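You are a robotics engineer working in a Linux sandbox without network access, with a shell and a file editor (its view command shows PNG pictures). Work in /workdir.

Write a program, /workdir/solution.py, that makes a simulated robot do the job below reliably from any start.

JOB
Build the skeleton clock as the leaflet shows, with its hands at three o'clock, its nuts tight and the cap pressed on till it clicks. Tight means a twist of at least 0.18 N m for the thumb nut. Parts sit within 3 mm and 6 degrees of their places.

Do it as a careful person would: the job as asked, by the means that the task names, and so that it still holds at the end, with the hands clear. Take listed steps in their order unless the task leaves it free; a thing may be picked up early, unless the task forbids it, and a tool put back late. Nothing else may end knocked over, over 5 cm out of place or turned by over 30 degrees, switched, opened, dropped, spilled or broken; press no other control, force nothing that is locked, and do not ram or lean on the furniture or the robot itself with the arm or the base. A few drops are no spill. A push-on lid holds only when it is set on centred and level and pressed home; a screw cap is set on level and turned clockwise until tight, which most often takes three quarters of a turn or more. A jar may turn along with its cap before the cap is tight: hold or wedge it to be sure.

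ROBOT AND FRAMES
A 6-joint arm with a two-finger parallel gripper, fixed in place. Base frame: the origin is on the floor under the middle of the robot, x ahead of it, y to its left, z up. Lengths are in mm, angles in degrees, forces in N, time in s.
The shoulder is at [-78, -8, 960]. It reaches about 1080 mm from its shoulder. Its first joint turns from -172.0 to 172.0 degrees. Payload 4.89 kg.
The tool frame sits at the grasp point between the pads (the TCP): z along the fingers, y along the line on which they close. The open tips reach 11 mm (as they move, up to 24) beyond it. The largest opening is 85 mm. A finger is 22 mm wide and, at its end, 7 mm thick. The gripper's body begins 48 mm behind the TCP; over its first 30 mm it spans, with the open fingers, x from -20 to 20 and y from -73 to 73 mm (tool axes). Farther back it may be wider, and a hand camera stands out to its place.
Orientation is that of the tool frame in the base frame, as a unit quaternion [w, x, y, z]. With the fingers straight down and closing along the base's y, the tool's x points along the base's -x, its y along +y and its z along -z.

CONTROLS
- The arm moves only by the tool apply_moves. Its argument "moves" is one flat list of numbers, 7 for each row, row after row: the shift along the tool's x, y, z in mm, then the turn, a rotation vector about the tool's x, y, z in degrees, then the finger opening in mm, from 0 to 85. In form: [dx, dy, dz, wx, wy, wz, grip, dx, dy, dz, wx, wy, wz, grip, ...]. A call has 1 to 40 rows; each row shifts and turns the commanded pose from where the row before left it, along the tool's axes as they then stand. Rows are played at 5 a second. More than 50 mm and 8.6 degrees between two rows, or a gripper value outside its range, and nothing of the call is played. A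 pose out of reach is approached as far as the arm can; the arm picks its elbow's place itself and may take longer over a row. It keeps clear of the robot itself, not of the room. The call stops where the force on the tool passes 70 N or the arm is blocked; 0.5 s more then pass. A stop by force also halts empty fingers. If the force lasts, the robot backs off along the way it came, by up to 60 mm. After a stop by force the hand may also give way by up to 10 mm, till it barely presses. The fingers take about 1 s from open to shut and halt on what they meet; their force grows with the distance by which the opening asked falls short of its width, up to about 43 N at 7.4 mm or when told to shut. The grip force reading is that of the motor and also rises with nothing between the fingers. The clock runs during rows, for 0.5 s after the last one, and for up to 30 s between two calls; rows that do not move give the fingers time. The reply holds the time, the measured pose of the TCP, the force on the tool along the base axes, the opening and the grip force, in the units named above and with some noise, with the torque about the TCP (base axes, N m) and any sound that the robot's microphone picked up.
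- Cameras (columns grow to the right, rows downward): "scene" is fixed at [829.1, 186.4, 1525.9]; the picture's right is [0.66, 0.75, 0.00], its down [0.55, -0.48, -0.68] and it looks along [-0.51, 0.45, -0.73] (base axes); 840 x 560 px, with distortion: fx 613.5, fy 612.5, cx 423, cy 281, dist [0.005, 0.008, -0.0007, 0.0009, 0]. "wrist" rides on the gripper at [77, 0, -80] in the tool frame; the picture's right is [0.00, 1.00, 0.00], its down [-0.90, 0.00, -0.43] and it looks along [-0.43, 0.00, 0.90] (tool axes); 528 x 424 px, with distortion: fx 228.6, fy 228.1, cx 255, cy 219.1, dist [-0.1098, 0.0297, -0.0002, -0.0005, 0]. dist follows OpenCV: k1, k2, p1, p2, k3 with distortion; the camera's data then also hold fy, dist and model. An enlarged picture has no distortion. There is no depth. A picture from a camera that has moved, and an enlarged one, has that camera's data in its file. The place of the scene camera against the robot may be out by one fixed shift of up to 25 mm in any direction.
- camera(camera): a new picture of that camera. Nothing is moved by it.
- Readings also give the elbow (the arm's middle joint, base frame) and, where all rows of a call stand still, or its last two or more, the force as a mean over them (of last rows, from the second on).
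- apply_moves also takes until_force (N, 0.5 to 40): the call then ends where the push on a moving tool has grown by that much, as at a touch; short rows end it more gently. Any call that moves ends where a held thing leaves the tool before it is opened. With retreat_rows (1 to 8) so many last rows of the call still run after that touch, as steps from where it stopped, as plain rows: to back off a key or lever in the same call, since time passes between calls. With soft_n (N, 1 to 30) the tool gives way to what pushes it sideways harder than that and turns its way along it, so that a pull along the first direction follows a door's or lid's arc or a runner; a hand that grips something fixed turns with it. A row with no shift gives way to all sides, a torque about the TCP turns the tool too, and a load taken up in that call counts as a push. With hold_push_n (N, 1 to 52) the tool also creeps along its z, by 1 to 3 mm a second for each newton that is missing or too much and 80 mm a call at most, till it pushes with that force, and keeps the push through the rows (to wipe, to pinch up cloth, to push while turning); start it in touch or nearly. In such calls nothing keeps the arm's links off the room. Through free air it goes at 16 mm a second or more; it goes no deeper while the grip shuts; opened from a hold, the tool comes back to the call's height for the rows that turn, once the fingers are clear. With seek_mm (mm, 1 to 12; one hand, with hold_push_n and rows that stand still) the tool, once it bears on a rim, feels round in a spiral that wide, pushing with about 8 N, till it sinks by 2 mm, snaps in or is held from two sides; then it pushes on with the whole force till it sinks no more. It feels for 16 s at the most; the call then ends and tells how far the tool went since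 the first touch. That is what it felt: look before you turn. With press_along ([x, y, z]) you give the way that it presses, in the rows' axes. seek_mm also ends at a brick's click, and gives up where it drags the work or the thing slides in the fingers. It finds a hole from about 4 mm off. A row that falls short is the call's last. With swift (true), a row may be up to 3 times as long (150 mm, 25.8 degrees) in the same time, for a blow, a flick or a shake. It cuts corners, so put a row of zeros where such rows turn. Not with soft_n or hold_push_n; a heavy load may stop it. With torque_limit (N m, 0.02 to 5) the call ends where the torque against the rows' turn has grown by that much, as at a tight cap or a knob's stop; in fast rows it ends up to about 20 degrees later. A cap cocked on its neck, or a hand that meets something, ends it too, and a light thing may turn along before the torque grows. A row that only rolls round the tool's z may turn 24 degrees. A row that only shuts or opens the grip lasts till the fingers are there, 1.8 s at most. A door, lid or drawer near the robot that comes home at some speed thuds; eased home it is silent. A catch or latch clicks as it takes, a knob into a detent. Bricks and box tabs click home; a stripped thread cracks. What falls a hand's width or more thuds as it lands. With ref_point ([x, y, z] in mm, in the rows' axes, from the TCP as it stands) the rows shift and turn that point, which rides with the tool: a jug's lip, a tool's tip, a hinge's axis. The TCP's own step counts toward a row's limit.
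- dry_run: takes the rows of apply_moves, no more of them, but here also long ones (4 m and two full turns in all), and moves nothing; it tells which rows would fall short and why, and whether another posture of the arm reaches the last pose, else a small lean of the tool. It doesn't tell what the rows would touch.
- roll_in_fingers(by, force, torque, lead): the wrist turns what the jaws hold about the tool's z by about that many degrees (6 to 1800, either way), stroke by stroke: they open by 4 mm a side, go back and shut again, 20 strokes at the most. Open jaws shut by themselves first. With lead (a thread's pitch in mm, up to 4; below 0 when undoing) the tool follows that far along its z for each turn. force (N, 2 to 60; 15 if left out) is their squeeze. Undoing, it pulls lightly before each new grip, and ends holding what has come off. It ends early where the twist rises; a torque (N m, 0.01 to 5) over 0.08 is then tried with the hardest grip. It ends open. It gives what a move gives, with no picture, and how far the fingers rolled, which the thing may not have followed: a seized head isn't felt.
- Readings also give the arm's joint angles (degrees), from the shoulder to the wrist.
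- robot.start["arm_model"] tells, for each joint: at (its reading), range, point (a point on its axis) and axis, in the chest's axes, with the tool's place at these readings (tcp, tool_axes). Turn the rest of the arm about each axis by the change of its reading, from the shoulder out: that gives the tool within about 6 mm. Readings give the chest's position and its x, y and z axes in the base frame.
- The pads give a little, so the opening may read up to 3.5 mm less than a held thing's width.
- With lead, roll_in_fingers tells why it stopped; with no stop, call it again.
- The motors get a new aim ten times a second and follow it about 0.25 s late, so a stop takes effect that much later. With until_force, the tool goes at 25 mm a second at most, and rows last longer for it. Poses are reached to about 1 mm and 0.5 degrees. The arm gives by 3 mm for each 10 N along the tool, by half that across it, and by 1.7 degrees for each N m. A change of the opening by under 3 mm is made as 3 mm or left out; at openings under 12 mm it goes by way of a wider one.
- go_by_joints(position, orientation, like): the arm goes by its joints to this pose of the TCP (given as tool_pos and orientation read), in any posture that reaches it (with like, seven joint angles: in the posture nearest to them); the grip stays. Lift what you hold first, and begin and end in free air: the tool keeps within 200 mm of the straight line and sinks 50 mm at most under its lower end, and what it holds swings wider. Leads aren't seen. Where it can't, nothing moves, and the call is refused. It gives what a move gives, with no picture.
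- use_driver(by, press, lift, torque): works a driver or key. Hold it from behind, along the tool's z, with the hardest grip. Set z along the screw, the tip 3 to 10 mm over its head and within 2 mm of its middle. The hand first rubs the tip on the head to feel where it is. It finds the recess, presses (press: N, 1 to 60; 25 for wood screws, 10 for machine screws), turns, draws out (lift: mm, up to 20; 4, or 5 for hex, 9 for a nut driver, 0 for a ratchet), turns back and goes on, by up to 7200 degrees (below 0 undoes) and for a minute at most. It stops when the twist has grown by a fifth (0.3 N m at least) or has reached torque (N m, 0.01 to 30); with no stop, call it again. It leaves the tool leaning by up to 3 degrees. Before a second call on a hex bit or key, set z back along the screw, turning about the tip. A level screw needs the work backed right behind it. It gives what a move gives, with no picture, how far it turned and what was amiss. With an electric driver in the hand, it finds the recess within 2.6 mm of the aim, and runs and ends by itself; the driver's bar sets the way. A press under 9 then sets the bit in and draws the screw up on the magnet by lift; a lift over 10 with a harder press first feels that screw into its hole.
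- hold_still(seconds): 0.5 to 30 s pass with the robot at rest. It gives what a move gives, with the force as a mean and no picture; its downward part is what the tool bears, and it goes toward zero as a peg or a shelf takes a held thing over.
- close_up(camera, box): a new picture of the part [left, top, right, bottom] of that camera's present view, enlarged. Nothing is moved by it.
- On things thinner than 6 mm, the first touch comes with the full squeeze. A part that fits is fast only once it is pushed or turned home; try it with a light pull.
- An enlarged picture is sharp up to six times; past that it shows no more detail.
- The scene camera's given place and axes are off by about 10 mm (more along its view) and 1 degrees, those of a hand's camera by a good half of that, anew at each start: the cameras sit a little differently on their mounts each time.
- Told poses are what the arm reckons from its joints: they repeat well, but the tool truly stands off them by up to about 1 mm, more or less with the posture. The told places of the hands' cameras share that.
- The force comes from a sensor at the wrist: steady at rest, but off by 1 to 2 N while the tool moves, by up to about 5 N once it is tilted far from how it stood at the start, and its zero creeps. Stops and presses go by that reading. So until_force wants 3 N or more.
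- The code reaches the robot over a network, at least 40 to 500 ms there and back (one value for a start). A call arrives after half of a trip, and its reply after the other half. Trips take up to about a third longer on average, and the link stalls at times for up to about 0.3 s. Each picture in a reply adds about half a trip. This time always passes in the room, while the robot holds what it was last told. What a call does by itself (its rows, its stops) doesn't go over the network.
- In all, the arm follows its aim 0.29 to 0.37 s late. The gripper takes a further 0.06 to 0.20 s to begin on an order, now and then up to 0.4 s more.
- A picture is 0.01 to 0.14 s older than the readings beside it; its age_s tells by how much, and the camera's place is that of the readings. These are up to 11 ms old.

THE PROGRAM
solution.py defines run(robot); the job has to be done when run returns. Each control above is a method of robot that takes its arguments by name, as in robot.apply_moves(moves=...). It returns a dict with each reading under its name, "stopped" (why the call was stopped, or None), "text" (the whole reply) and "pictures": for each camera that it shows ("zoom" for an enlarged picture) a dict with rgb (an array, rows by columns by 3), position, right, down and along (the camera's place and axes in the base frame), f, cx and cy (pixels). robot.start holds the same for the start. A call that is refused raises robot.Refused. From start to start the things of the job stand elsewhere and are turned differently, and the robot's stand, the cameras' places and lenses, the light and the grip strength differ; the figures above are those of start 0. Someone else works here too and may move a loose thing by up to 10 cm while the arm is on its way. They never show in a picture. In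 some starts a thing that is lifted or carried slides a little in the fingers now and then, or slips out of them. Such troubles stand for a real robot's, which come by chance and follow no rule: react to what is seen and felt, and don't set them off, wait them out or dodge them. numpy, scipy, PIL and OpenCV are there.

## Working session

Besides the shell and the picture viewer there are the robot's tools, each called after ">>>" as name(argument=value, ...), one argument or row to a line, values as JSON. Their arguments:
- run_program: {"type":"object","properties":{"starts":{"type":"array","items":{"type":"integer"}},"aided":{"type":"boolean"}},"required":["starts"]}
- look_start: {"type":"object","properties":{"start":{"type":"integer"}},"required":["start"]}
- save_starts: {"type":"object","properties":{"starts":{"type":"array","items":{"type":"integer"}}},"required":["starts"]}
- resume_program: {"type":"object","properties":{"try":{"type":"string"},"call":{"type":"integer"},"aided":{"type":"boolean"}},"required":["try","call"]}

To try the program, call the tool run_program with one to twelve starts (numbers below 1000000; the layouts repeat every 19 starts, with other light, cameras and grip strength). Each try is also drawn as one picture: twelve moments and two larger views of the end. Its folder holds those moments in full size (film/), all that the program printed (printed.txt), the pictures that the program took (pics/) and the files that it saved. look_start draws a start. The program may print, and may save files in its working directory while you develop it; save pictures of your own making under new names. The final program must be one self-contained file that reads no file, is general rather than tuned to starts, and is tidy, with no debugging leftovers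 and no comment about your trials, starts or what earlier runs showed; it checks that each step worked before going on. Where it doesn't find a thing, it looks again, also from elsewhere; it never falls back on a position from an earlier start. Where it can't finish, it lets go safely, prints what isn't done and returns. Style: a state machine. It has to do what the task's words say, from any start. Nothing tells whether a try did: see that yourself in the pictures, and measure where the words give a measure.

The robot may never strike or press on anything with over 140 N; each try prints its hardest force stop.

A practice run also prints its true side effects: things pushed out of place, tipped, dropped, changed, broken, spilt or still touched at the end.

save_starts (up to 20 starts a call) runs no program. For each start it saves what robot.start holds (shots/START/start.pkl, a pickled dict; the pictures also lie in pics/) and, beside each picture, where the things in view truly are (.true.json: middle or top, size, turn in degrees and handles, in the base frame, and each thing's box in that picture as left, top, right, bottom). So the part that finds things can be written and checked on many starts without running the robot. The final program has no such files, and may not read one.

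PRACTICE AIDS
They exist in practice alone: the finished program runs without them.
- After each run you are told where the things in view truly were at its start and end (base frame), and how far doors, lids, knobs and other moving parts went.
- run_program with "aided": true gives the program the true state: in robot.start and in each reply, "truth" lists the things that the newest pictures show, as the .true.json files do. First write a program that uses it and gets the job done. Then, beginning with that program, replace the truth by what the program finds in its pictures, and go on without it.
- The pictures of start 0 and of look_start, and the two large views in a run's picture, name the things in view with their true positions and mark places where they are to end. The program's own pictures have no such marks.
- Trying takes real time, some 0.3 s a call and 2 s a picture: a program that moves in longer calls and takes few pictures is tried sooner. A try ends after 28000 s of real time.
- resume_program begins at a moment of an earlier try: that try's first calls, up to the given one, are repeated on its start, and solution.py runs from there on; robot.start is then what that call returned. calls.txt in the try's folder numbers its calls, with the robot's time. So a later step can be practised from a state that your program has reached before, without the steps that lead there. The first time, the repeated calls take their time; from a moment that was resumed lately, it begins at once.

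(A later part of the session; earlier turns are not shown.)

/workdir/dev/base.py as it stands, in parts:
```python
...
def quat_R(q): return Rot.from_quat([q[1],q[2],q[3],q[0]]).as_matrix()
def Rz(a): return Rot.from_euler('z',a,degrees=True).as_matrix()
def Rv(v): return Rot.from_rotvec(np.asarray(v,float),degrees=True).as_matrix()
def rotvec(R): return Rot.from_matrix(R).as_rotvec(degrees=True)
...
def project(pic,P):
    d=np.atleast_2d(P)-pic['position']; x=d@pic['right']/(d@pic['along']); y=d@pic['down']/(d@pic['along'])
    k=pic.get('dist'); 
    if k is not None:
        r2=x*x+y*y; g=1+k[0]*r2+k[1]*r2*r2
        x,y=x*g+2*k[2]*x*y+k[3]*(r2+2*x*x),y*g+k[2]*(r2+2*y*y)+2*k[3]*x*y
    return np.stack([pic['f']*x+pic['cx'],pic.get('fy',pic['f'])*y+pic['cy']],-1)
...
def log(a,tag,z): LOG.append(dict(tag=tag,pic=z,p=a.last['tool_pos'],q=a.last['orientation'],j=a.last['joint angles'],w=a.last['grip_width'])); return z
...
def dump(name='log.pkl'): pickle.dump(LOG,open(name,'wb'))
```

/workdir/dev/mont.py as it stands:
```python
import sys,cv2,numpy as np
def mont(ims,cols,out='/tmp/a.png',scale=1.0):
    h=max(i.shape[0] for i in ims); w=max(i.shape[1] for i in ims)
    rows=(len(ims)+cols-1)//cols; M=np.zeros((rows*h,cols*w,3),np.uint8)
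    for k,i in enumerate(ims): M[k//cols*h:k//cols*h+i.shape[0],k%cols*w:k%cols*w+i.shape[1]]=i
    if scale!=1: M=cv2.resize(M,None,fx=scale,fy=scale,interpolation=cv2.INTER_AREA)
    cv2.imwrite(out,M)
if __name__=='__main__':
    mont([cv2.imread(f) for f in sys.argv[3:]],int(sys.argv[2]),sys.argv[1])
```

>>> run_program(
  starts=[0],
  aided=true,
)

```text
start 0: the program ran to its end; ended at 251 s after 151 calls; force stops 0; side effects: none; picture: runs/005_start0/film.png
truly, at the start (base frame, mm): clock backboard middle [372.0, 747.0, 790.0], turned -5.0 degrees; copper gear middle [179.0, 698.0, 748.0], turned 32.0 degrees; steel gear middle [150.0, 780.0, 765.0], turned -133.0 degrees; brass gear middle [168.0, 870.0, 755.0], turned -65.0 degrees; steel bridge middle [618.0, 791.0, 755.0], turned -24.0 degrees; clock dial middle [594.0, 505.0, 752.0], turned 168.0 degrees; hour hand middle [275.0, 554.0, 745.0], turned 110.0 degrees; minute hand middle [173.0, 570.0, 745.0], turned 179.0 degrees; clock bell middle [45.0, 670.0, 750.0], turned -22.0 degrees; thumb nut middle [496.0, 573.0, 747.0], turned -10.0 degrees; thumb nut middle [620.0, 530.0, 748.0], turned -24.0 degrees; thumb nut middle [613.0, 645.0, 747.0], turned -91.0 degrees; brass cap middle [118.0, 708.0, 747.0], turned 170.0 degrees
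truly, at the end (base frame, mm): clock backboard middle [372.0, 747.0, 790.0], turned -5.0 degrees; brass gear middle [168.0, 870.0, 755.0], turned -65.0 degrees; steel bridge middle [618.0, 791.0, 755.0], turned -24.0 degrees; clock dial middle [594.0, 505.0, 752.0], turned 168.0 degrees; hour hand middle [311.0, 515.0, 745.0], turned 111.0 degrees; minute hand middle [173.0, 570.0, 745.0], turned 179.0 degrees; thumb nut middle [496.0, 573.0, 747.0], turned -10.0 degrees; thumb nut middle [620.0, 530.0, 748.0], turned -24.0 degrees; thumb nut middle [613.0, 645.0, 747.0], turned -91.0 degrees; dial rest middle [651.0, 864.0, 746.0], turned -24.0 degrees; leaflet middle [303.0, 1039.0, 873.0], turned 5.0 degrees
t [-0.2  0.   0.3] F [-0.5, -0.7, 0.7] T [0.11, -0.07, 0.01] w 85.2 0.0 None {'mean force': [-0.58, -0.55, 0.56]}
hour hand 183.8 pos [209.4, 592.6, 816.3] err [1.1 0.1 1.3] rot [-0.  -0.1  0.2] F [-0.2, -0.2, 0.3] T [0.03, -0.03, 0.03] w 85.2 0.0 None {'mean force': [-0.32, -0.33, 0.41]}
hour hand 186.2 pos [305.2, 538.2, 790.9] err [1.6 0.7 0.9] rot [-0.  -0.1  0.1] F [-1.2, -0.8, 0.3] T [0.09, -0.15, 0.01] w 85.2 0.1 None {'mean force': [-0.41, -0.78, 0.22]}
hour hand 192.2 pos [243.1, 554.0, 791.2] err [1.1 0.  1.2] rot [0.2 0.2 0.3] F [-0.9, -0.2, 0.6] T [0.03, -0.11, 0.01] w 85.2 0.1 None {'mean force': [-0.73, -0.22, 0.7]}
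thumb nut 202.5 pos [546.7, 685.4, 818.1] err [0.4 1.9 1.1] rot [-0.2  0.3  0.5] F [-0.3, -0.6, 0.4] T [0.09, -0.05, 0.0] w 85.2 0.0 None {'mean force': [-0.35, -0.45, 0.49]}
thumb nut 204.9 pos [642.9, 630.5, 792.8] err [1.3 2.  0.8] rot [-0.2  0.3  0.3] F [-0.3, -0.8, 0.8] T [0.1, -0.03, 0.01] w 85.2 0.0 None {'mean force': [-0.06, -0.65, 0.56]}
thumb nut 211.0 pos [580.7, 646.4, 792.8] err [0.7 1.4 0.8] rot [-0.1 -0.2  0.3] F [-0.3, -0.9, 0.2] T [0.14, -0.04, 0.02] w 85.2 0.2 None {'mean force': [-0.5, -0.72, 0.4]}
clock dial 220.5 pos [529.1, 544.8, 873.4] err [1.8 1.3 1.4] rot [0.  0.1 0.3] F [-0.6, 0.1, 0.6] T [0.0, -0.1, 0.01] w 85.2 0.0 None {'mean force': [-0.5, -0.23, 0.51]}
clock dial 222.9 pos [624.4, 490.6, 833.0] err [1.8 2.1 1. ] rot [0.  0.1 0.3] F [-0.8, -0.4, 0.0] T [0.04, -0.09, 0.02] w 85.2 0.1 None {'mean force': [-0.18, -0.55, 0.15]}
clock dial 229.0 pos [563.2, 506.9, 832.8] err [2.2 1.9 0.8] rot [ 0.  -0.2  0.3] F [-0.1, -0.6, 0.8] T [0.1, -0.02, 0.01] w 85.2 0.0 None {'mean force': [-0.23, -0.53, 0.73]}
 237.5 pos [581.4, 708.2, 875.8] err [1.2 2.2 0.8] rot [0.1 0.2 0.3] F [-0.8, -1.1, 0.1] T [0.15, -0.11, 0.02] w 85.2 0.1 None {'mean force': [-0.78, -1.2, 0.12]}
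 240.9 pos [581.4, 708.2, 875.8] err [1.2 2.2 0.8] rot [0.1 0.2 0.3] F [-0.7, -1.3, 0.2] T [0.18, -0.09, 0.02] w 60.4 0.0 None {'mean force': [-0.78, -1.19, 0.11]}
 244.1 pos [581.4, 708.2, 875.8] err [1.2 2.2 0.8] rot [0.1 0.2 0.3] F [-1.2, -1.2, 0.4] T [0.17, -0.17, 0.03] w 40.4 0.1 None {'mean force': [-0.77, -1.22, 0.12]}
 247.5 pos [581.4, 708.2, 875.8] err [1.2 2.2 0.8] rot [0.1 0.2 0.3] F [-1.0, -1.1, 0.2] T [0.17, -0.15, 0.02] w 20.4 0.1 None {'mean force': [-0.78, -1.2, 0.17]}
 250.7 pos [581.4, 708.2, 875.8] err [1.2 2.2 0.8] rot [0.1 0.2 0.3] F [-0.6, -1.3, 0.3] T [0.18, -0.09, 0.01] w 0.0 31.6 None {'mean force': [-0.77, -1.21, 0.15]}
```

```bash
cd /workdir; ls runs/005_start0; cut -c1-210 runs/005_start0/printed.txt | head -40; python3 - <<'EOF'
import pickle,sys,glob
sys.path.insert(0,'dev')
from mont import mont
f=glob.glob('runs/005_start0/**/log.pkl',recursive=True)+glob.glob('log.pkl'); print(f)
L=pickle.load(open(f[0],'rb'))
print([(i,l['tag']) for i,l in enumerate(L) if i>46])
mont([l['pic']['rgb'][:,:,::-1] for l in L if l['tag'] in('copper gear','steel gear','brass gear','brass cap')],3,'/tmp/a.png')
mont([l['pic']['rgb'][:,:,::-1] for l in L if l['tag'] in('clock bell','minute hand','thumb nut','clock dial')],3,'/tmp/b.png')
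mont([l['pic']['rgb'][:,:,::-1] for l in L if l['tag'] in('hour hand','bridge','grip')],3,'/tmp/c.png')
EOF
```

```text
calls.txt
film
film.png
log.pkl
pics
printed.txt
solution.py
 3.0 pos [250.6, 600.7, 999.7] err [ 0.6  0.7 -0.3] rot [-0.   0.4  0. ] F [-0.1, -0.4, -0.2] T [0.04, -0.03, 0.0] w 85.2 0.0 None {}
(587.1244598300101, -9.873698355410513) [60.0, 19.5, 0.0, 88.0, 107.4, 89.6, -10.0]
 7.0 pos [375.6, 794.4, 940.2] err [-0.5  0.6  0.2] rot [ 0.1 -0.2  0.1] F [0.1, -0.5, -0.1] T [0.08, 0.0, 0.01] w 85.2 0.2 None {'mean force': [-0.16, -0.14, 0.45]}
(776.3015621350414, -25.741847948808736) [59.4, 55.9, 0.0, 36.6, 92.6, 90.2, -25.7]
 12.9 pos [365.4, 674.7, 900.1] err [-0.2  0.4  0.1] rot [-0.1  0.1  0.1] F [-0.2, 0.1, 0.2] T [0.0, -0.02, 0.0] w 85.2 0.1 None {'mean force': [-0.36, -0.81, 0.04]}
(653.933500282142, -29.820036648320386) [55.2, 38.8, 0.0, 73.5, 112.2, 90.0, -29.8]
 20.9 pos [392.3, 715.6, 900.5] err [0.  0.5 0.5] rot [-0.2  0.  -0. ] F [-0.5, -0.9, -0.1] T [0.11, -0.07, 0.01] w 85.2 0.0 None {'mean force': [-0.7, -0.73, 0.05]}
(701.1200565821625, -119.71470386105534) [55.4, 45.6, 0.0, 61.4, 106.8, 90.1, -119.5]
 31.3 pos [346.4, 719.1, 900.4] err [-0.1 -0.   0.4] rot [-0.1  0.  -0. ] F [-0.4, 0.0, 0.7] T [0.01, -0.05, 0.02] w 85.2 0.0 None {'mean force': [-0.38, -0.26, 0.82]}
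(686.9505488439528, 63.303173721298705) [58.3, 43.3, 0.0, 65.6, 108.8, 90.1, 63.5]
 38.4 pos [375.3, 701.4, 920.0] err [0.1 0.3 0. ] rot [-0.1  0.2  0.1] F [-0.6, 0.1, 0.5] T [-0.02, -0.08, 0.01] w 85.2 0.1 None {'mean force': [-0.47, -0.15, 0.45]}
(687.3281872121804, 125.74726628821409) [55.7, 41.7, 0.0, 65.3, 106.9, 89.9, 125.6]
 51.5 pos [353.9, 709.4, 919.0] err [-0.8  0.8 -1. ] rot [-0.2 -0.1  0.1] F [-0.8, -0.3, -0.1] T [0.05, -0.12, 0.02] w 85.2 0.2 None {'mean force': [-0.66, -0.26, 0.03]}
(686.0727005582987, -152.6423725651489) [57.5, 41.6, 0.0, 65.6, 107.2, 90.1, -152.6]
 60.5 pos [368.7, 724.1, 913.5] err [-1.2  1.  -1.5] rot [0.2 0.1 0.3] F [-0.2, -1.7, -0.2] T [0.2, -0.06, -0.02] w 85.2 0.2 None {'mean force': [-0.3, -1.7, 0.18]}
(810.710591511921, -22.769439038370486) [60.2, 67.9, 0.0, 14.5, 59.5, 100.2, -22.9]
 67.2 pos [343.3, 673.8, 930.0] err [-0.9  0.2 -1.2] rot [-0.1  0.1  0.2] F [-0.8, 2.0, 0.7] T [-0.28, -0.05, -0.05] w 85.2 0.0 None {'mean force': [-0.75, 1.61, 0.95]}
(565.4691363268133, -3.6636416943784025) [56.1, 29.3, 0.0, 92.5, 141.6, 88.5, -3.8]
copper gear 76.9 pos [111.0, 736.9, 817.7] err [-1.3  0.4 -0.3] rot [0.1 0.2 0.2] F [0.0, -0.2, -0.2] T [0.04, 0.0, 0.0] w 85.2 0.1 None {'mean force': [-0.15, -0.23, -0.1]}
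copper gear 79.3 pos [206.7, 681.5, 792.6] err [-0.9  0.  -0.4] rot [0.1 0.1 0.2] F [-1.2, 0.0, 0.3] T [-0.01, -0.15, 0.0] w 85.2 0.1 None {'mean force': [-0.63, -0.26, 0.04]}
copper gear 85.3 pos [145.4, 698.4, 792.9] err [-0.6  0.4 -0.1] rot [0.2 0.2 0. ] F [0.3, -0.1, 0.3] T [0.03, 0.06, 0.0] w 85.2 0.0 None {'mean force': [0.04, -0.12, 0.24]}
steel gear 94.2 pos [82.2, 818.8, 835.5] err [-1.1  0.3  0.5] rot [ 0.1 -0.   0.5] F [-0.4, -0.3, 1.2] T [0.05, -0.05, 0.0] w 85.2 0.1 None {'mean force': [-0.15, -0.13, 0.83]}
steel gear 96.7 pos [177.9, 763.6, 810.9] err [-0.7  0.1  0.9] rot [ 0.1 -0.   0.3] F [-0.6, 0.2, 0.8] T [-0.03, -0.08, 0.0] w 85.2 0.0 None {'mean force': [0.13, -0.34, 0.28]}
steel gear 102.7 pos [116.8, 779.8, 811.2] err [-0.2 -0.2  1.2] rot [ 0.1 -0.2  0.1] F [-0.2, -0.4, 0.2] T [0.07, -0.03, 0.02] w 85.2 0.1 None {'mean force': [-0.27, -0.37, 0.08]}
brass gear 112.2 pos [91.5, 883.2, 827.2] err [-0.7 -0.2  2.2] rot [-0.1  0.   0.1] F [-0.9, -0.4, 0.5] T [0.06, -0.13, 0.02] w 85.2 0.1 None {'mean force': [-0.65, -0.31, 0.38]}
brass gear 114.6 pos [200.1, 864.3, 801.4] err [-0.4  0.   1.4] rot [-0.1  0.   0. ] F [-0.9, -0.5, 0.1] T [0.07, -0.12, 0.02] w 85.2 0.0 None {'mean force': [-0.37, -0.24, 0.03]}
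brass gear 121.1 pos [134.4, 869.5, 802.0] err [-0.6 -0.5  2. ] rot [-0.2  0.   0.5] F [-0.4, -0.4, 0.7] T [0.06, -0.05, 0.01] w 85.2 0.0 None {'mean force': [-0.26, -0.04, 0.48]}
brass cap 130.4 pos [51.0, 746.0, 818.5] err [-0.3 -0.5  1.5] rot [-0.1  0.3  0.3] F [-0.5, -0.1, 0.5] T [0.02, -0.07, 0.03] w 85.2 0.0 None {'mean force': [-0.31, -0.09, 0.32]}
brass cap 132.8 pos [146.5, 691.1, 794.3] err [-0.1 -0.4  2.3] rot [-0.1  0.3  0.3] F [-0.4, 0.0, -0.2] T [0.01, -0.06, 0.02] w 85.2 0.0 None {'mean force': [-0.35, -0.41, 0.07]}
brass cap 138.9 pos [85.0, 707.2, 794.3] err [ 0.  -0.8  2.3] rot [0.  0.  0.2] F [-0.8, -0.4, -0.1] T [0.09, -0.11, -0.01] w 85.2 0.0 None {'mean force': [-0.54, -0.43, -0.06]}
clock bell 147.8 pos [-21.7, 707.3, 820.9] err [-0.  -1.2  0.9] rot [-0.2  0.1  0.2] F [0.1, -0.8, 1.0] T [0.14, 0.02, 0.02] w 85.2 0.1 None {'mean force': [-0.2, -0.66, 0.66]}
clock bell 150.2 pos [74.2, 652.8, 796.7] err [ 0.6 -0.7  1.7] rot [-0.2  0.1  0.2] F [-0.6, -0.4, 0.6] T [0.04, -0.07, 0.02] w 85.2 0.0 None {'mean force': [-0.23, -0.68, 0.34]}
clock bell 156.3 pos [12.5, 668.7, 795.9] err [ 0.5 -1.3  0.9] rot [-0.2  0.1  0.2] F [-0.2, -0.4, 0.1] T [0.06, -0.03, 0.01] w 85.2 0.0 None {'mean force': [-0.31, -0.32, 0.2]}
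minute hand 165.9 pos [106.8, 607.8, 816.5] err [ 0.5 -0.7  1.5] rot [-0.2  0.1  0.1] F [-0.4, -0.1, 0.6] T [0.01, -0.05, 0.03] w 85.2 0.0 None {'mean force': [-0.56, 0.11, 0.34]}
minute hand 168.3 pos [202.7, 553.3, 791.4] err [ 1.1 -0.2  1.4] rot [-0.2  0.1  0.1] F [-1.3, 0.2, 0.9] T [-0.03, -0.16, 0.01] w 85.2 0.1 None {'mean force': [-0.51, -0.07, 0.63]}
minute hand 174.3 pos [141.0, 569.7, 791.4] err [ 1.  -0.3  1.4] rot [-0.2  0.   0.3] F [-0.5, -0.7, 0.7] T [0.11, -0.07, 0.01] w 85.2 0.0 None {'mean force': [-0.58, -0.55, 0.56]}
hour hand 183.8 pos [209.4, 592.6, 816.3] err [1.1 0.1 1.3] rot [-0.  -0.1  0.2] F [-0.2, -0.2, 0.3] T [0.03, -0.03, 0.03] w 85.2 0.0 None {'mean force': [-0.32, -0.33, 0.41]}
hour hand 186.2 pos [305.2, 538.2, 790.9] err [1.6 0.7 0.9] rot [-0.  -0.1  0.1] F [-1.2, -0.8, 0.3] T [0.09, -0.15, 0.01] w 85.2 0.1 None {'mean force': [-0.41, -0.78, 0.22]}
hour hand 192.2 pos [243.1, 554.0, 791.2] err [1.1 0.  1.2] rot [0.2 0.2 0.3] F [-0.9, -0.2, 0.6] T [0.03, -0.11, 0.01] w 85.2 0.1 None {'mean force': [-0.73, -0.22, 0.7]}
thumb nut 202.5 pos [546.7, 685.4, 818.1] err [0.4 1.9 1.1] rot [-0.2  0.3  0.5] F [-0.3, -0.6, 0.4] T [0.09, -0.05, 0.0] w 85.2 0.0 None {'mean force': [-0.35, -0.45, 0.49]}
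['runs/005_start0/log.pkl']
[(47, 'pillar'), (48, 'copper gear'), (49, 'copper gear'), (50, 'copper gear'), (51, 'steel gear'), (52, 'steel gear'), (53, 'steel gear'), (54, 'brass gear'), (55, 'brass gear'), (56, 'brass gear'), (57, 'brass cap'), (58, 'brass cap'), (59, 'brass cap'), (60, 'clock bell'), (61, 'clock bell'), (62, 'clock bell'), (63, 'minute hand'), (64, 'minute hand'), (65, 'minute hand'), (66, 'hour hand'), (67, 'hour hand'), (68, 'hour hand'), (69, 'thumb nut'), (70, 'thumb nut'), (71, 'thumb nut'), (72, 'clock dial'), (73, 'clock dial'), (74, 'clock dial'), (75, 'bridge'), (76, 'bridge'), (77, 'grip'), (78, 'grip'), (79, 'grip'), (80, 'grip'), (81, 'grip')]
```

View /tmp/a.png

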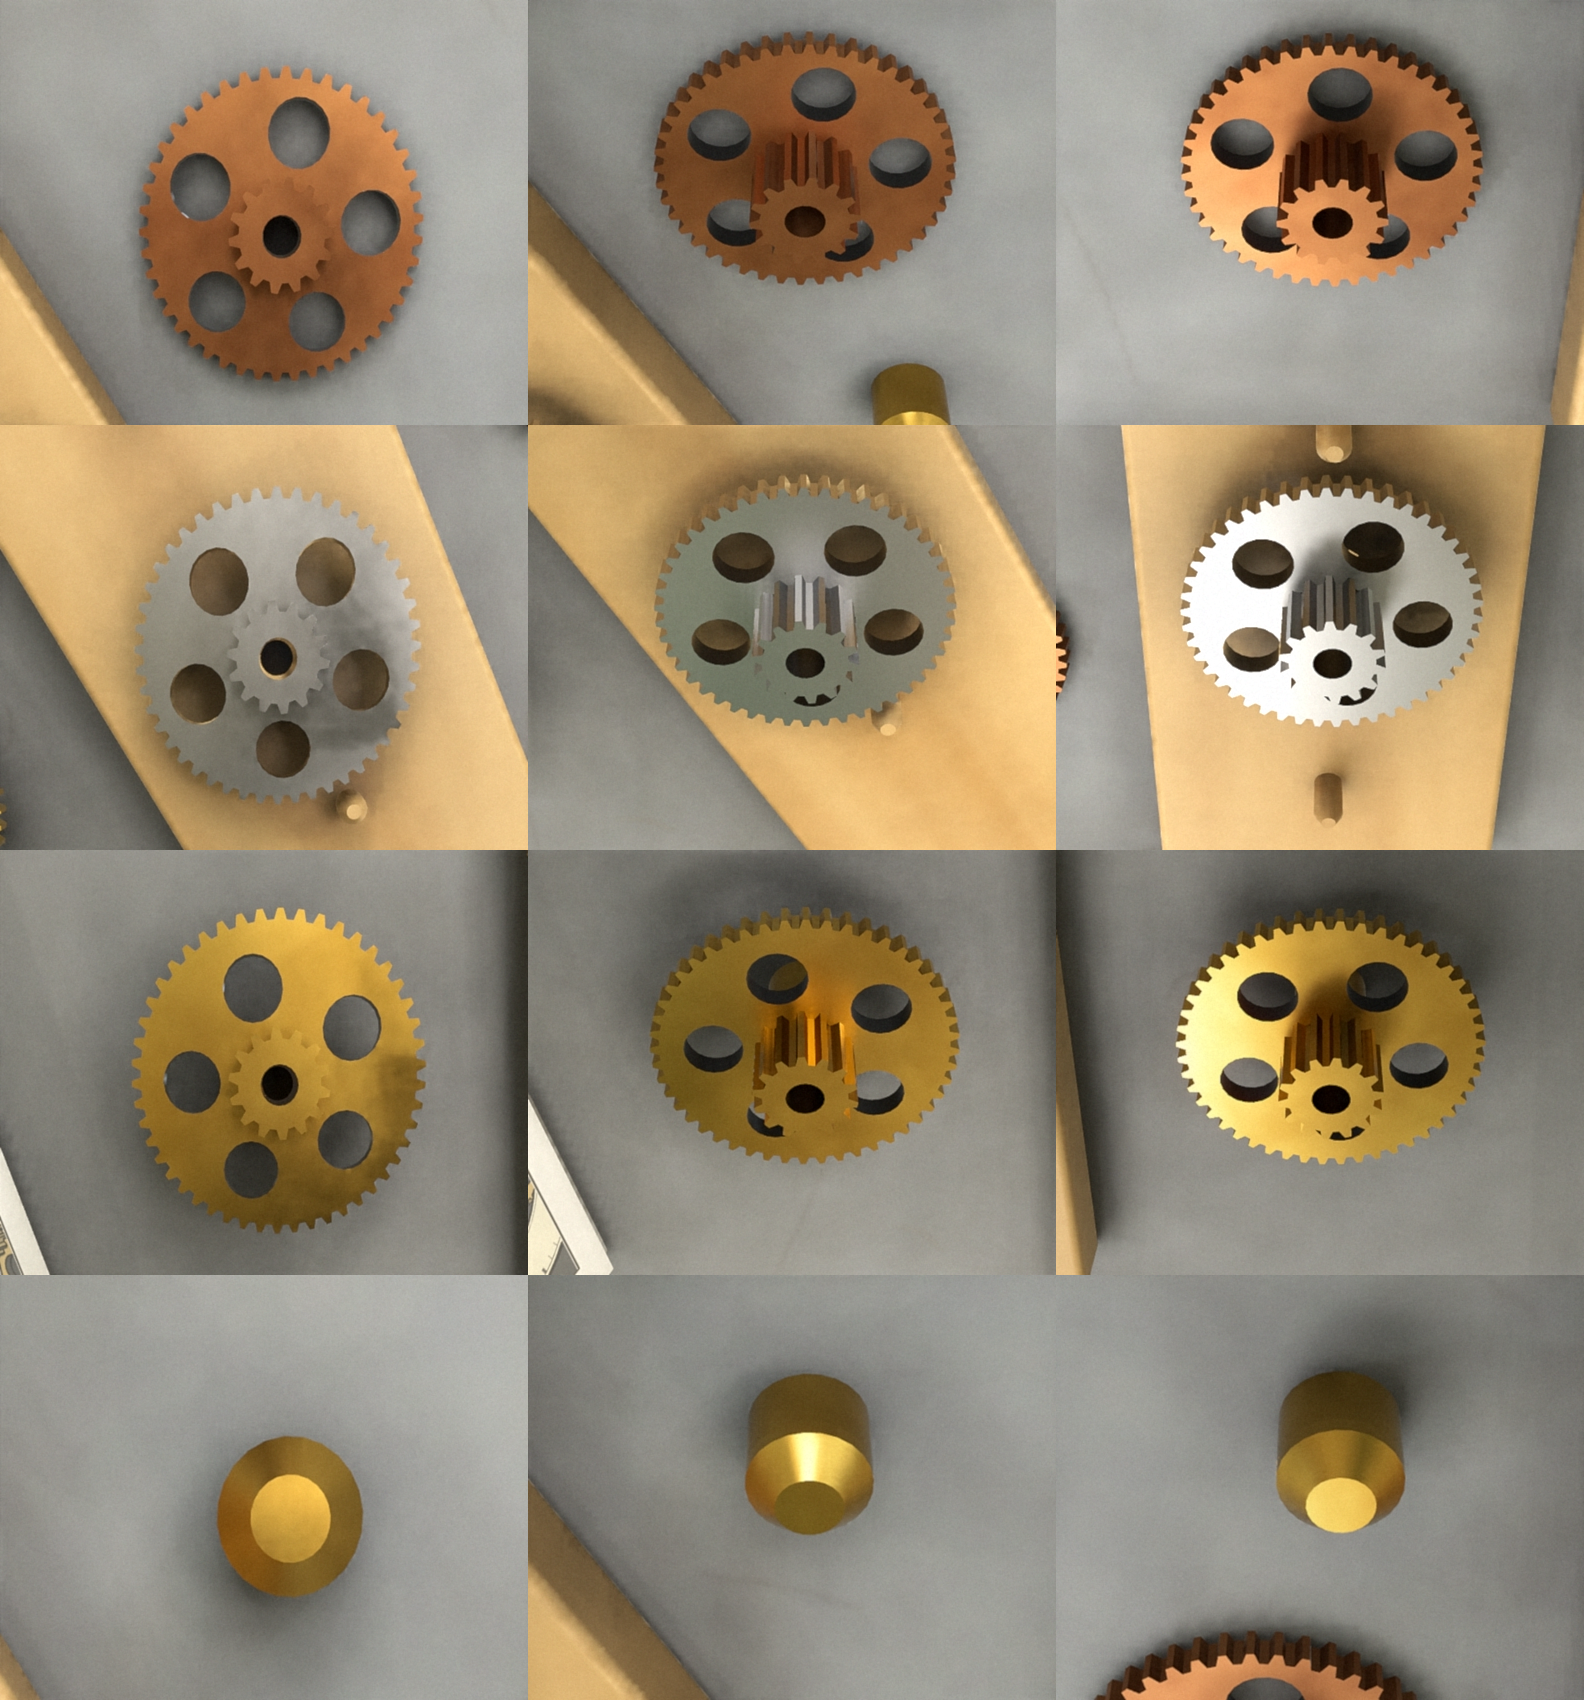

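View /tmp/b.png

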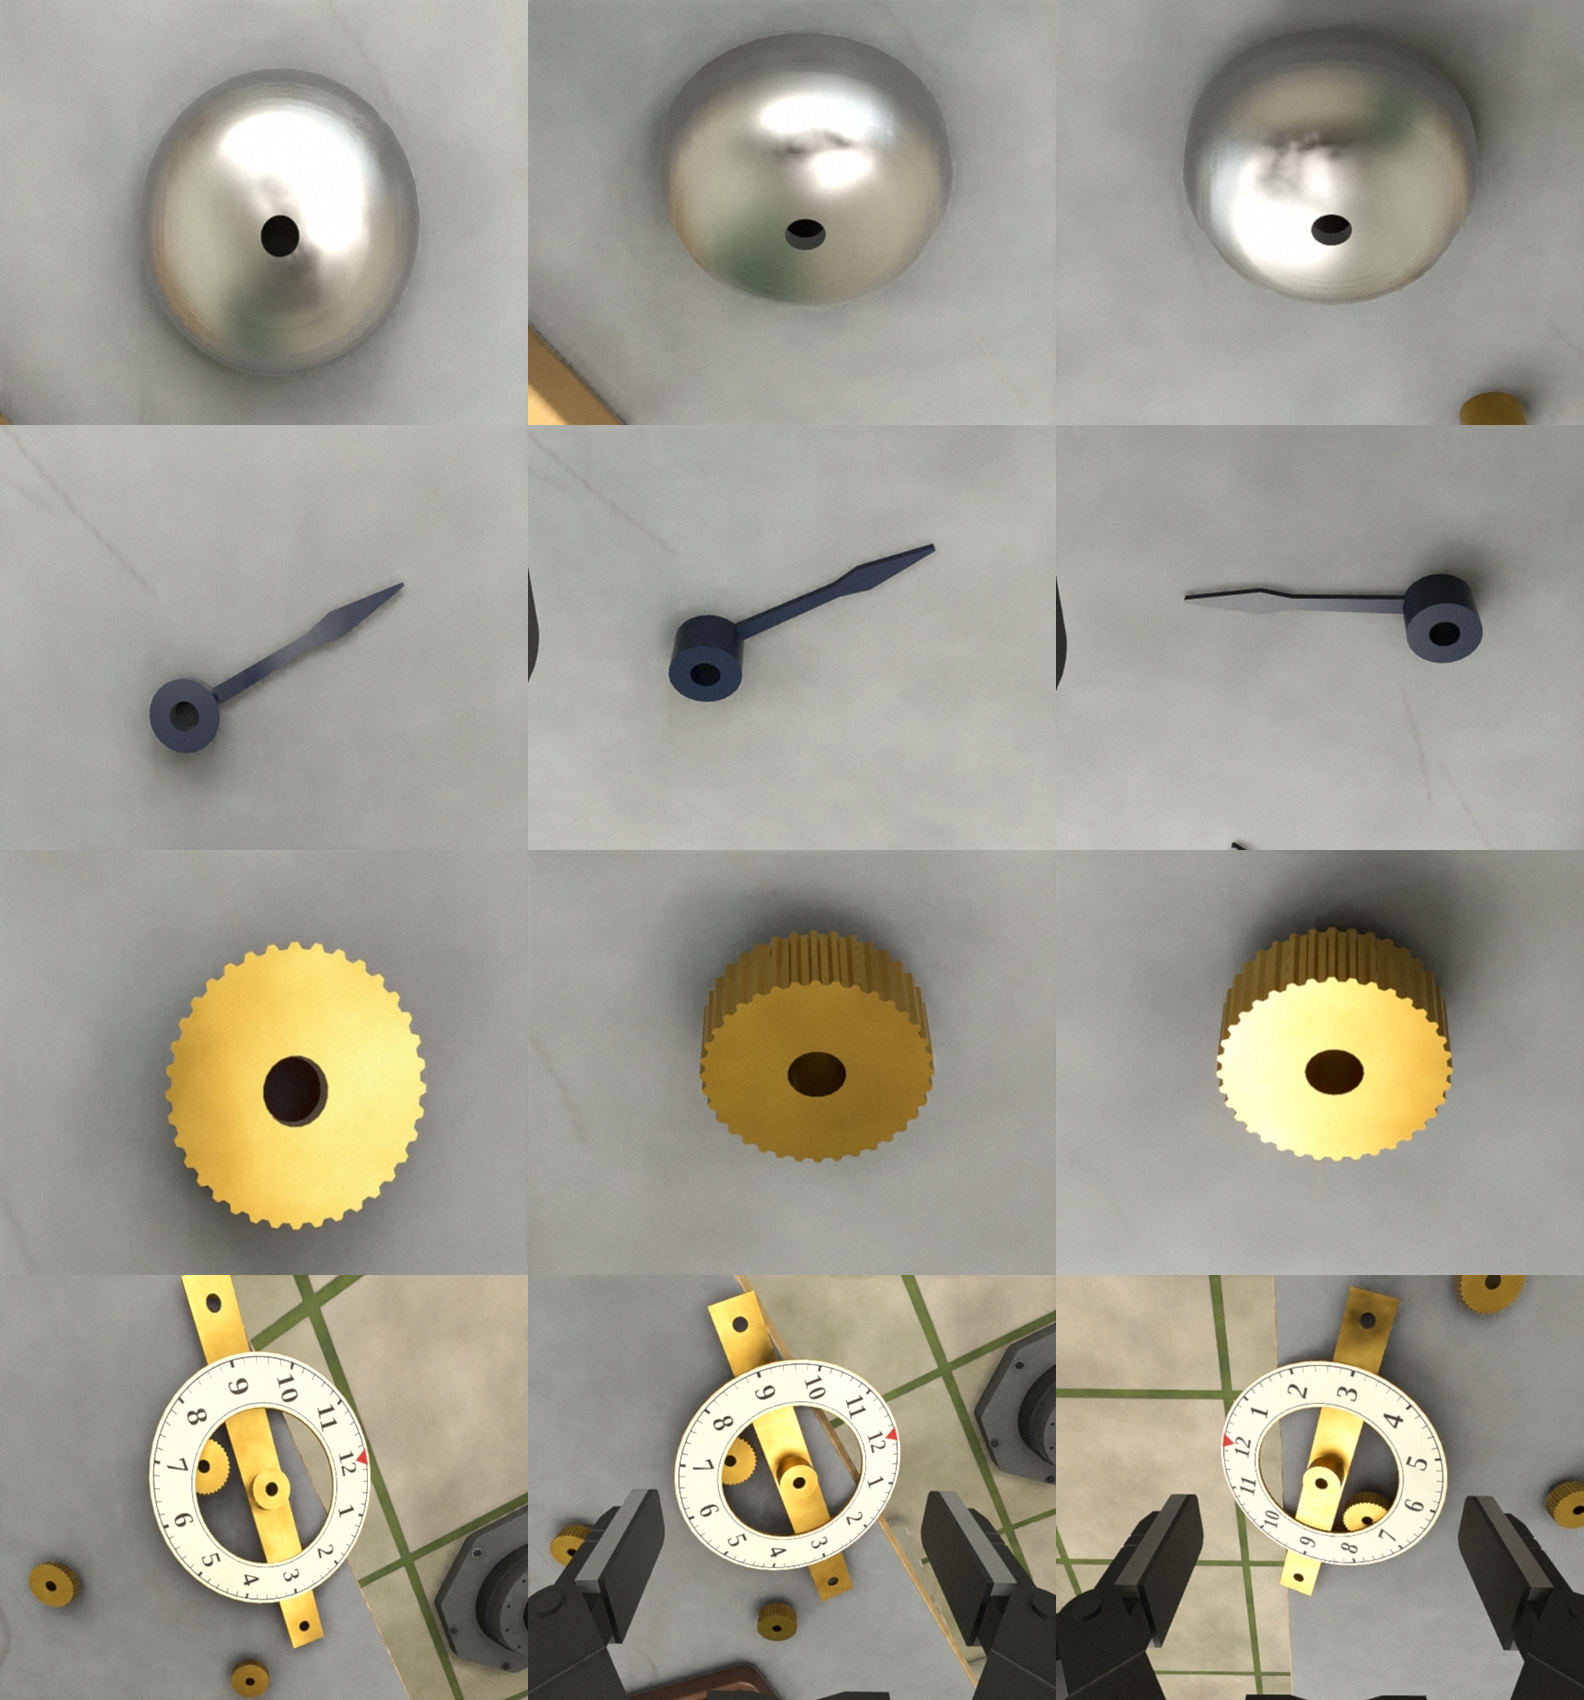

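View /tmp/c.png

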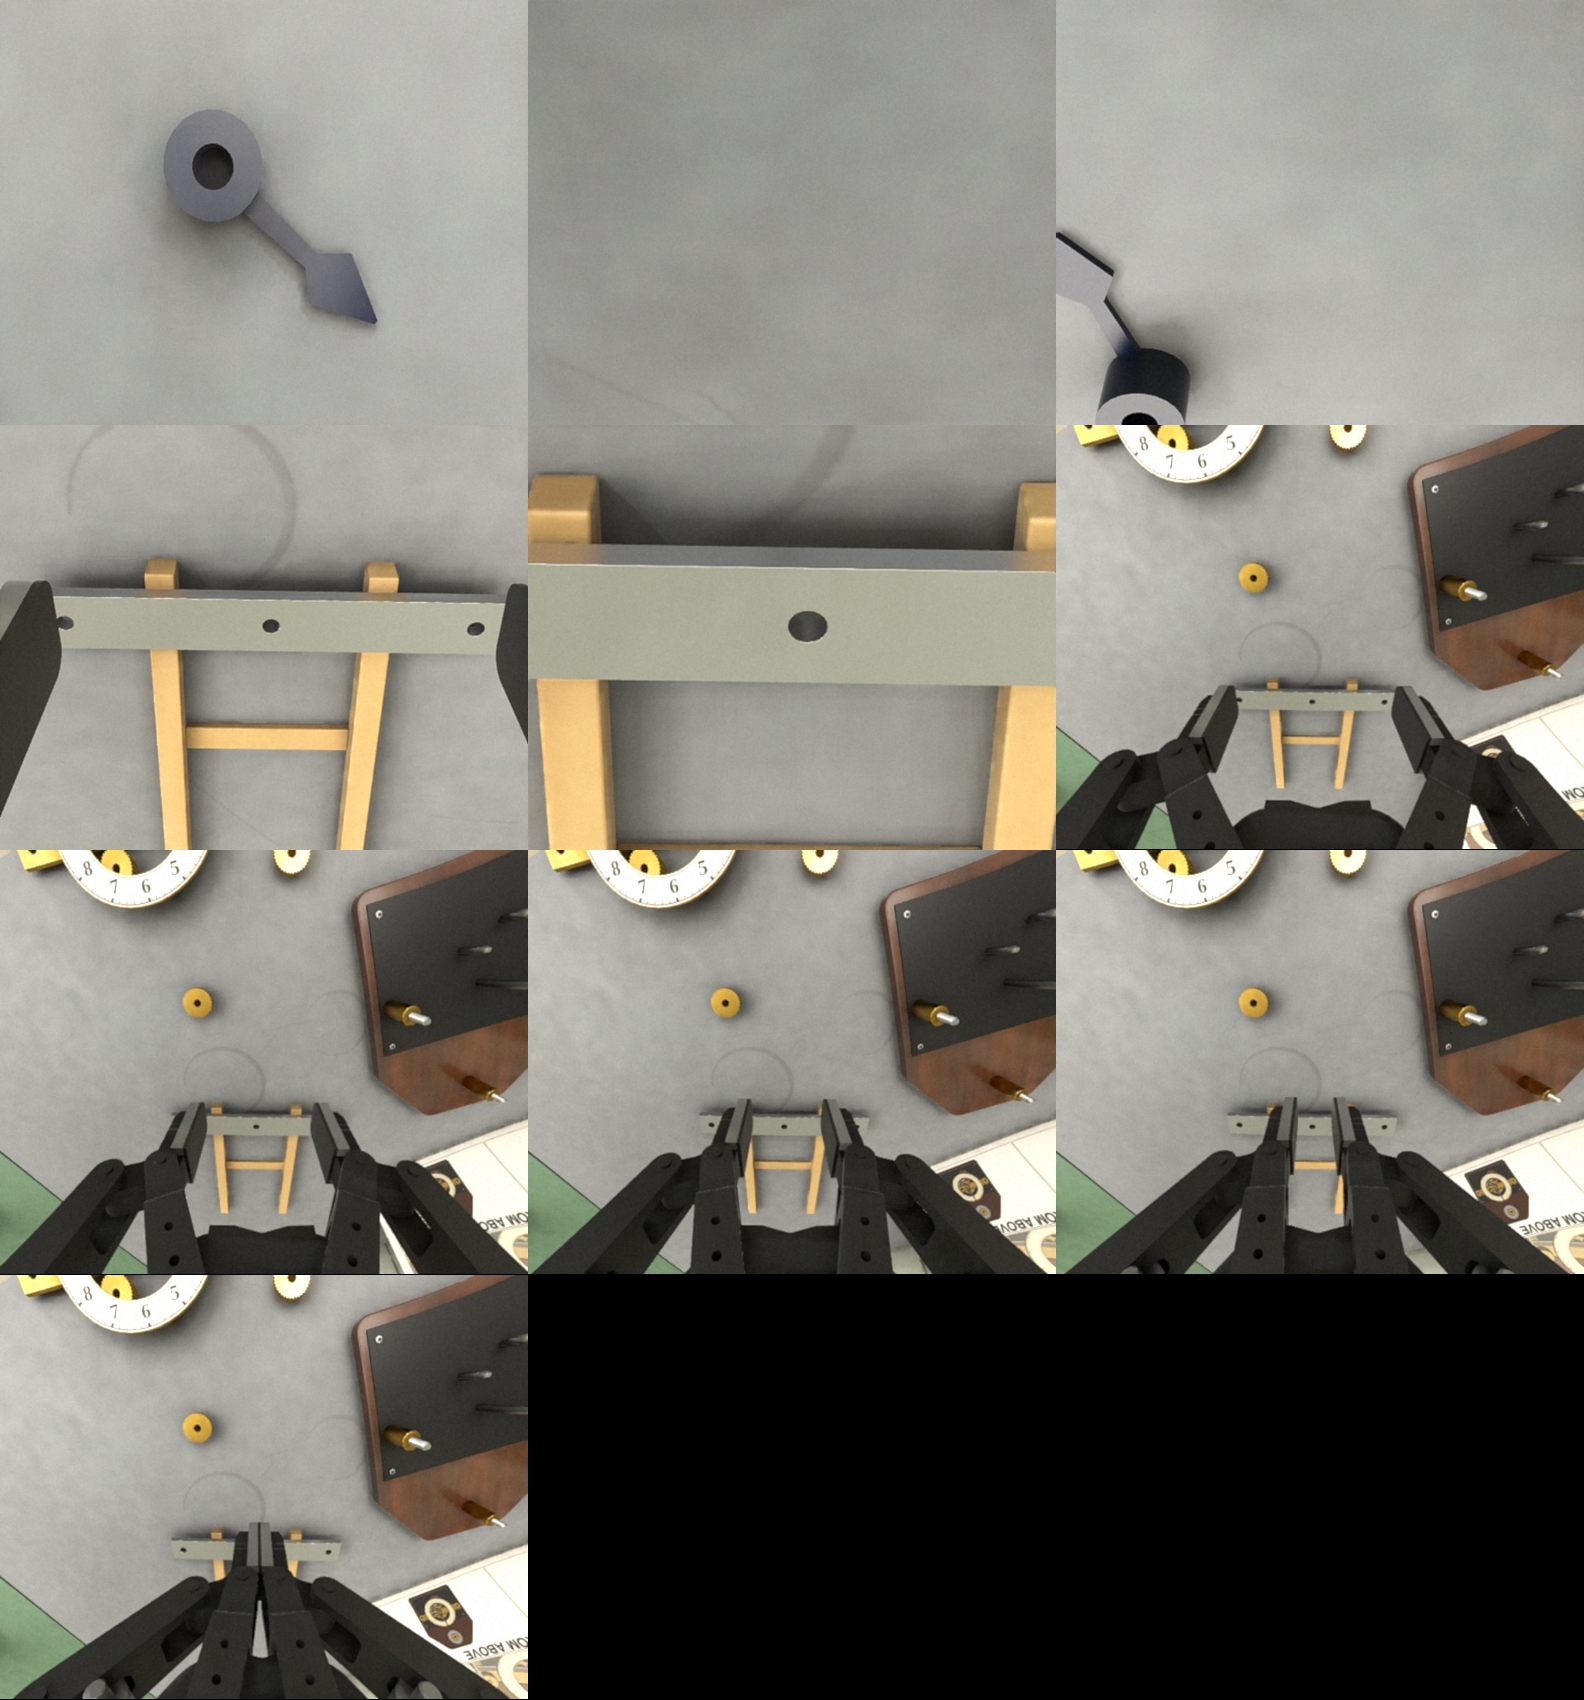

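```bash
cd /workdir; cat > dev/cal0.py <<'EOF'
import sys,pickle; sys.path.insert(0,'/workdir/dev')
from base import *; from mont import mont
from scipy.optimize import least_squares
L=pickle.load(open('/workdir/runs/005_start0/log.pkl','rb'))
def axes(p): return np.stack([p['right'],p['down'],p['along']],1)
# told mount
M=[];
for l in L:
    R=quat_R(l['q']); M.append(np.r_[R.T@(l['pic']['position']-l['p']),rotvec(CAMR.T@R.T@axes(l['pic']))])
M=np.array(M); print('mount',M.mean(0).round(3),M.std(0).round(3))
def fix(p,x):
    A=axes(p); B=A@Rv(x[3:6]); q=dict(p); q['position']=p['position']+A@x[:3]; q['right'],q['down'],q['along']=B.T; return q
def ortho(p,origin,R,half,res):
    g=np.arange(-half,half+res/2,res); X,Y=np.meshgrid(g,-g)
    P=origin+X.reshape(-1,1)*R[:,0]+Y.reshape(-1,1)*R[:,1]
    uv=project(p,P).reshape(len(g),len(g),2).astype(np.float32)
    return cv2.remap(p['rgb'],uv[...,0],uv[...,1],cv2.INTER_CUBIC)
if __name__=='__main__':
    ims=[ortho(l['pic'],np.array([372,747,757.]),Rz(-5),130,0.5)[:,:,::-1] for l in L if l['tag']=='board']
    mont(ims[:6],3)
EOF
python3 dev/cal0.py
```

```text
mount [ 7.6706e+01 -4.7700e-01 -7.9363e+01 -8.1000e-02  3.5000e-02  7.0000e-03] [1.056 0.978 0.267 0.07  0.06  0.05 ]
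```

View /tmp/a.png

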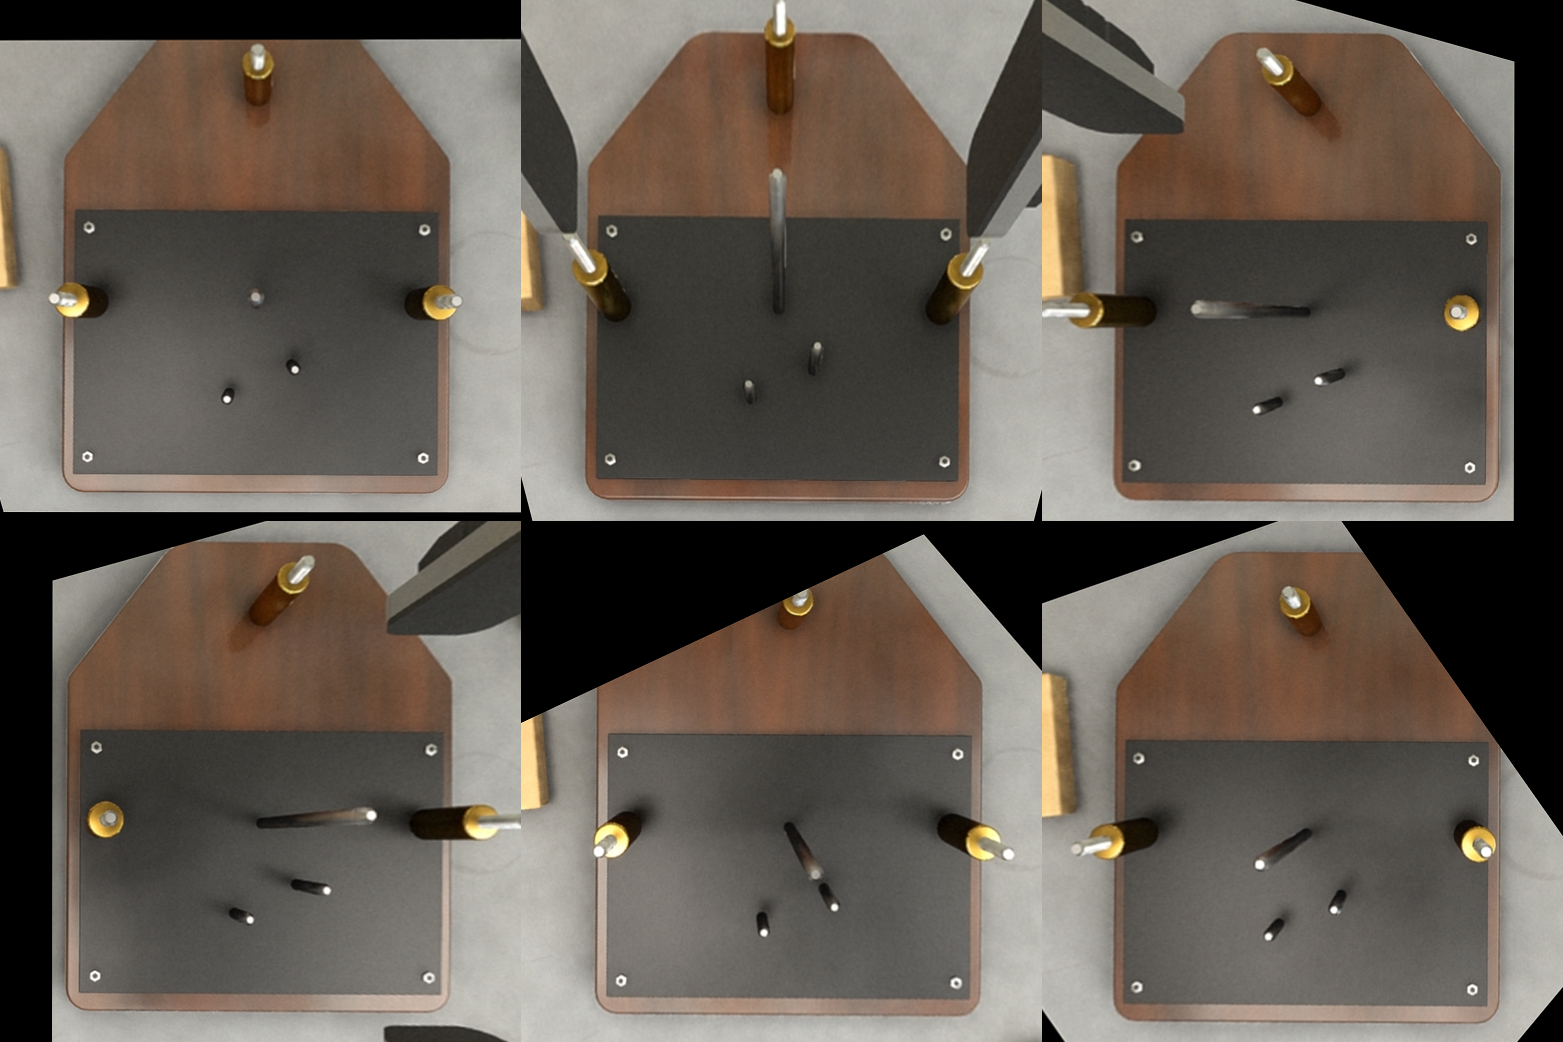

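```bash
cd /workdir; cat > dev/cal1.py <<'EOF'
import sys; sys.path.insert(0,'/workdir/dev')
from cal0 import *
np.set_printoptions(suppress=True,linewidth=200,precision=3)
A=[];b=[]
for l in L:
    R=quat_R(l['q']); A.append(np.hstack([R,np.eye(3)])); b.append(l['pic']['position']-l['p'])
A=np.vstack(A);b=np.concatenate(b); x=np.linalg.lstsq(A,b,rcond=None)[0]; print('mount+offset',x,(A@x-b).std())
r=(A@x-b).reshape(-1,3); print(r[::6])
B=np.array([372,747,757.]); Rb=Rz(-5)
S=np.array([[-84,14,0],[84,14,0],[-84,-101,0],[84,-101,0.]])
def screw(p,P,rad):
    res=0.1; o=ortho(p,P,Rb,rad,res).astype(np.float32).min(2)
    t=cv2.morphologyEx(o,cv2.MORPH_TOPHAT,np.ones((91,91),np.uint8))
    yy,xx=np.mgrid[-45:46,-45:46]*res; rr=np.hypot(xx,yy)
    k=((rr>1.5)&(rr<2.7))*1.;k/=k.sum(); k2=((rr>3.4)&(rr<4.4))|(rr<1.1); k=k-k2/k2.sum()
    c=cv2.filter2D(o,-1,k.astype(np.float32),borderType=cv2.BORDER_REPLICATE); i,j=np.unravel_index(c.argmax(),c.shape)
    if c.max()<45 or min(i,j,len(o)-1-i,len(o)-1-j)<30: return None
    d=lambda a,b,c:0.5*(a-c)/(a-2*b+c)
    Q=P+Rb@[(j+d(*c[i,j-1:j+2]))*res-rad,rad-(i+d(*c[i-1:i+2,j]))*res,0]
    return project(p,Q)[0]
x=np.zeros(6); P=B+S@Rb.T
for it,rad in enumerate((14,7)):
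    obs=[]
    for i,l in enumerate(L[:48]):
        if l['tag']=='boardfull': continue
        p=fix(l['pic'],x)
        for k in range(4):
            uv=project(p,P[k])[0]
            if 25<uv[0]<500 and 25<uv[1]<400:
                u=screw(p,P[k],rad)
                if u is not None: obs.append((i,k,u))
    def res(y):
        Q=y[6:].reshape(4,3); out=[]
        for i,k,u in obs:
            p=fix(L[i]['pic'],y[:6]); out.append((project(p,Q[k])[0]-u)*((Q[k]-p['position'])@p['along'])/p['f'])
        return np.concatenate(out)
    s=least_squares(res,np.r_[x,P.ravel()],loss='soft_l1',f_scale=0.2); x=s.x[:6]; P=s.x[6:].reshape(4,3)
    print(len(obs),x,np.median(abs(s.fun)),s.fun.std()); print(P); print((P-P.mean(0))@Rb)
for (i,k,u),r in zip(obs,s.fun.reshape(-1,2)):
    if L[i]['tag']=='board': print(i//6,k,r,end=' | ')
pickle.dump((x,P),open('/tmp/cal.pkl','wb'))
EOF
python3 dev/cal1.py
```

```text
mount [ 7.6706e+01 -4.7700e-01 -7.9363e+01 -8.1000e-02  3.5000e-02  7.0000e-03] [1.056 0.978 0.267 0.07  0.06  0.05 ]
mount+offset [ 76.96    0.007 -79.842   1.277   0.857  -0.481] 0.15642897493807767
[[-0.105  0.086  0.037]
 [-0.045 -0.208 -0.026]
 [-0.048  0.102 -0.026]
 [ 0.223 -0.011 -0.146]
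 [ 0.137  0.097  0.01 ]
 [-0.139 -0.012 -0.02 ]
 [ 0.052 -0.119 -0.289]
 [-0.01  -0.043 -0.057]
 [-0.133  0.325  0.163]
 [-0.189  0.017 -0.026]
 [ 0.041  0.216 -0.161]
 [-0.095 -0.051  0.109]
 [ 0.207  0.03  -0.188]
 [-0.317  0.093  0.321]]
51 [-2.104  0.57  -6.496 -0.048 -0.117 -0.263] 0.0882899356210695 1.6936108885899348
[[289.732 769.056 759.805]
 [459.051 753.789 759.583]
 [279.272 653.516 760.   ]
 [448.595 638.17  759.714]]
[[-84.83   58.252   0.029]
 [ 85.175  57.799  -0.192]
 [-85.181 -57.76    0.224]
 [ 84.835 -58.291  -0.061]]
51 [-1.922  0.375 -6.503 -0.08  -0.157 -0.293] 0.0928771523670652 0.5152667156676409
[[289.575 769.084 759.6  ]
 [459.078 753.821 759.501]
 [279.246 653.46  759.837]
 [448.652 638.161 759.599]]
[[-84.964  58.269  -0.034]
 [ 85.224  57.837  -0.133]
 [-85.177 -57.815   0.203]
 [ 84.918 -58.291  -0.035]]
0 0 [0.306 0.128] | 0 1 [0.222 0.174] | 0 2 [0.184 0.046] | 0 3 [ 0.158 -0.034] | 1 0 [0.359 0.047] | 1 1 [0.105 0.09 ] | 1 2 [ 0.304 -0.119] | 1 3 [-0.043 -0.162] | 2 0 [0.009 0.016] | 2 1 [-0.036  0.038] | 2 2 [0.021 0.007] | 2 3 [-0.051  0.026] | 3 0 [ 0.   -0.03] | 3 1 [0.08  0.018] | 3 2 [0.028 0.095] | 3 3 [0.116 0.003] | 4 0 [-0.103 -0.012] | 4 1 [-0.003  0.073] | 4 2 [0.065 0.007] | 4 3 [0.003 0.063] | 5 0 [ 0.161 -0.013] | 5 1 [ 0.043 -0.023] | 5 2 [ 0.179 -0.038] | 5 3 [ 0.086 -0.012] | 6 0 [0.077 0.185] | 6 1 [0.167 0.156] | 6 2 [-0.046  0.326] | 6 3 [0.205 0.238] | 7 0 [-1.021  3.618] | 7 1 [-0.104  0.216] | 7 3 [-0.28   0.075] | 
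```

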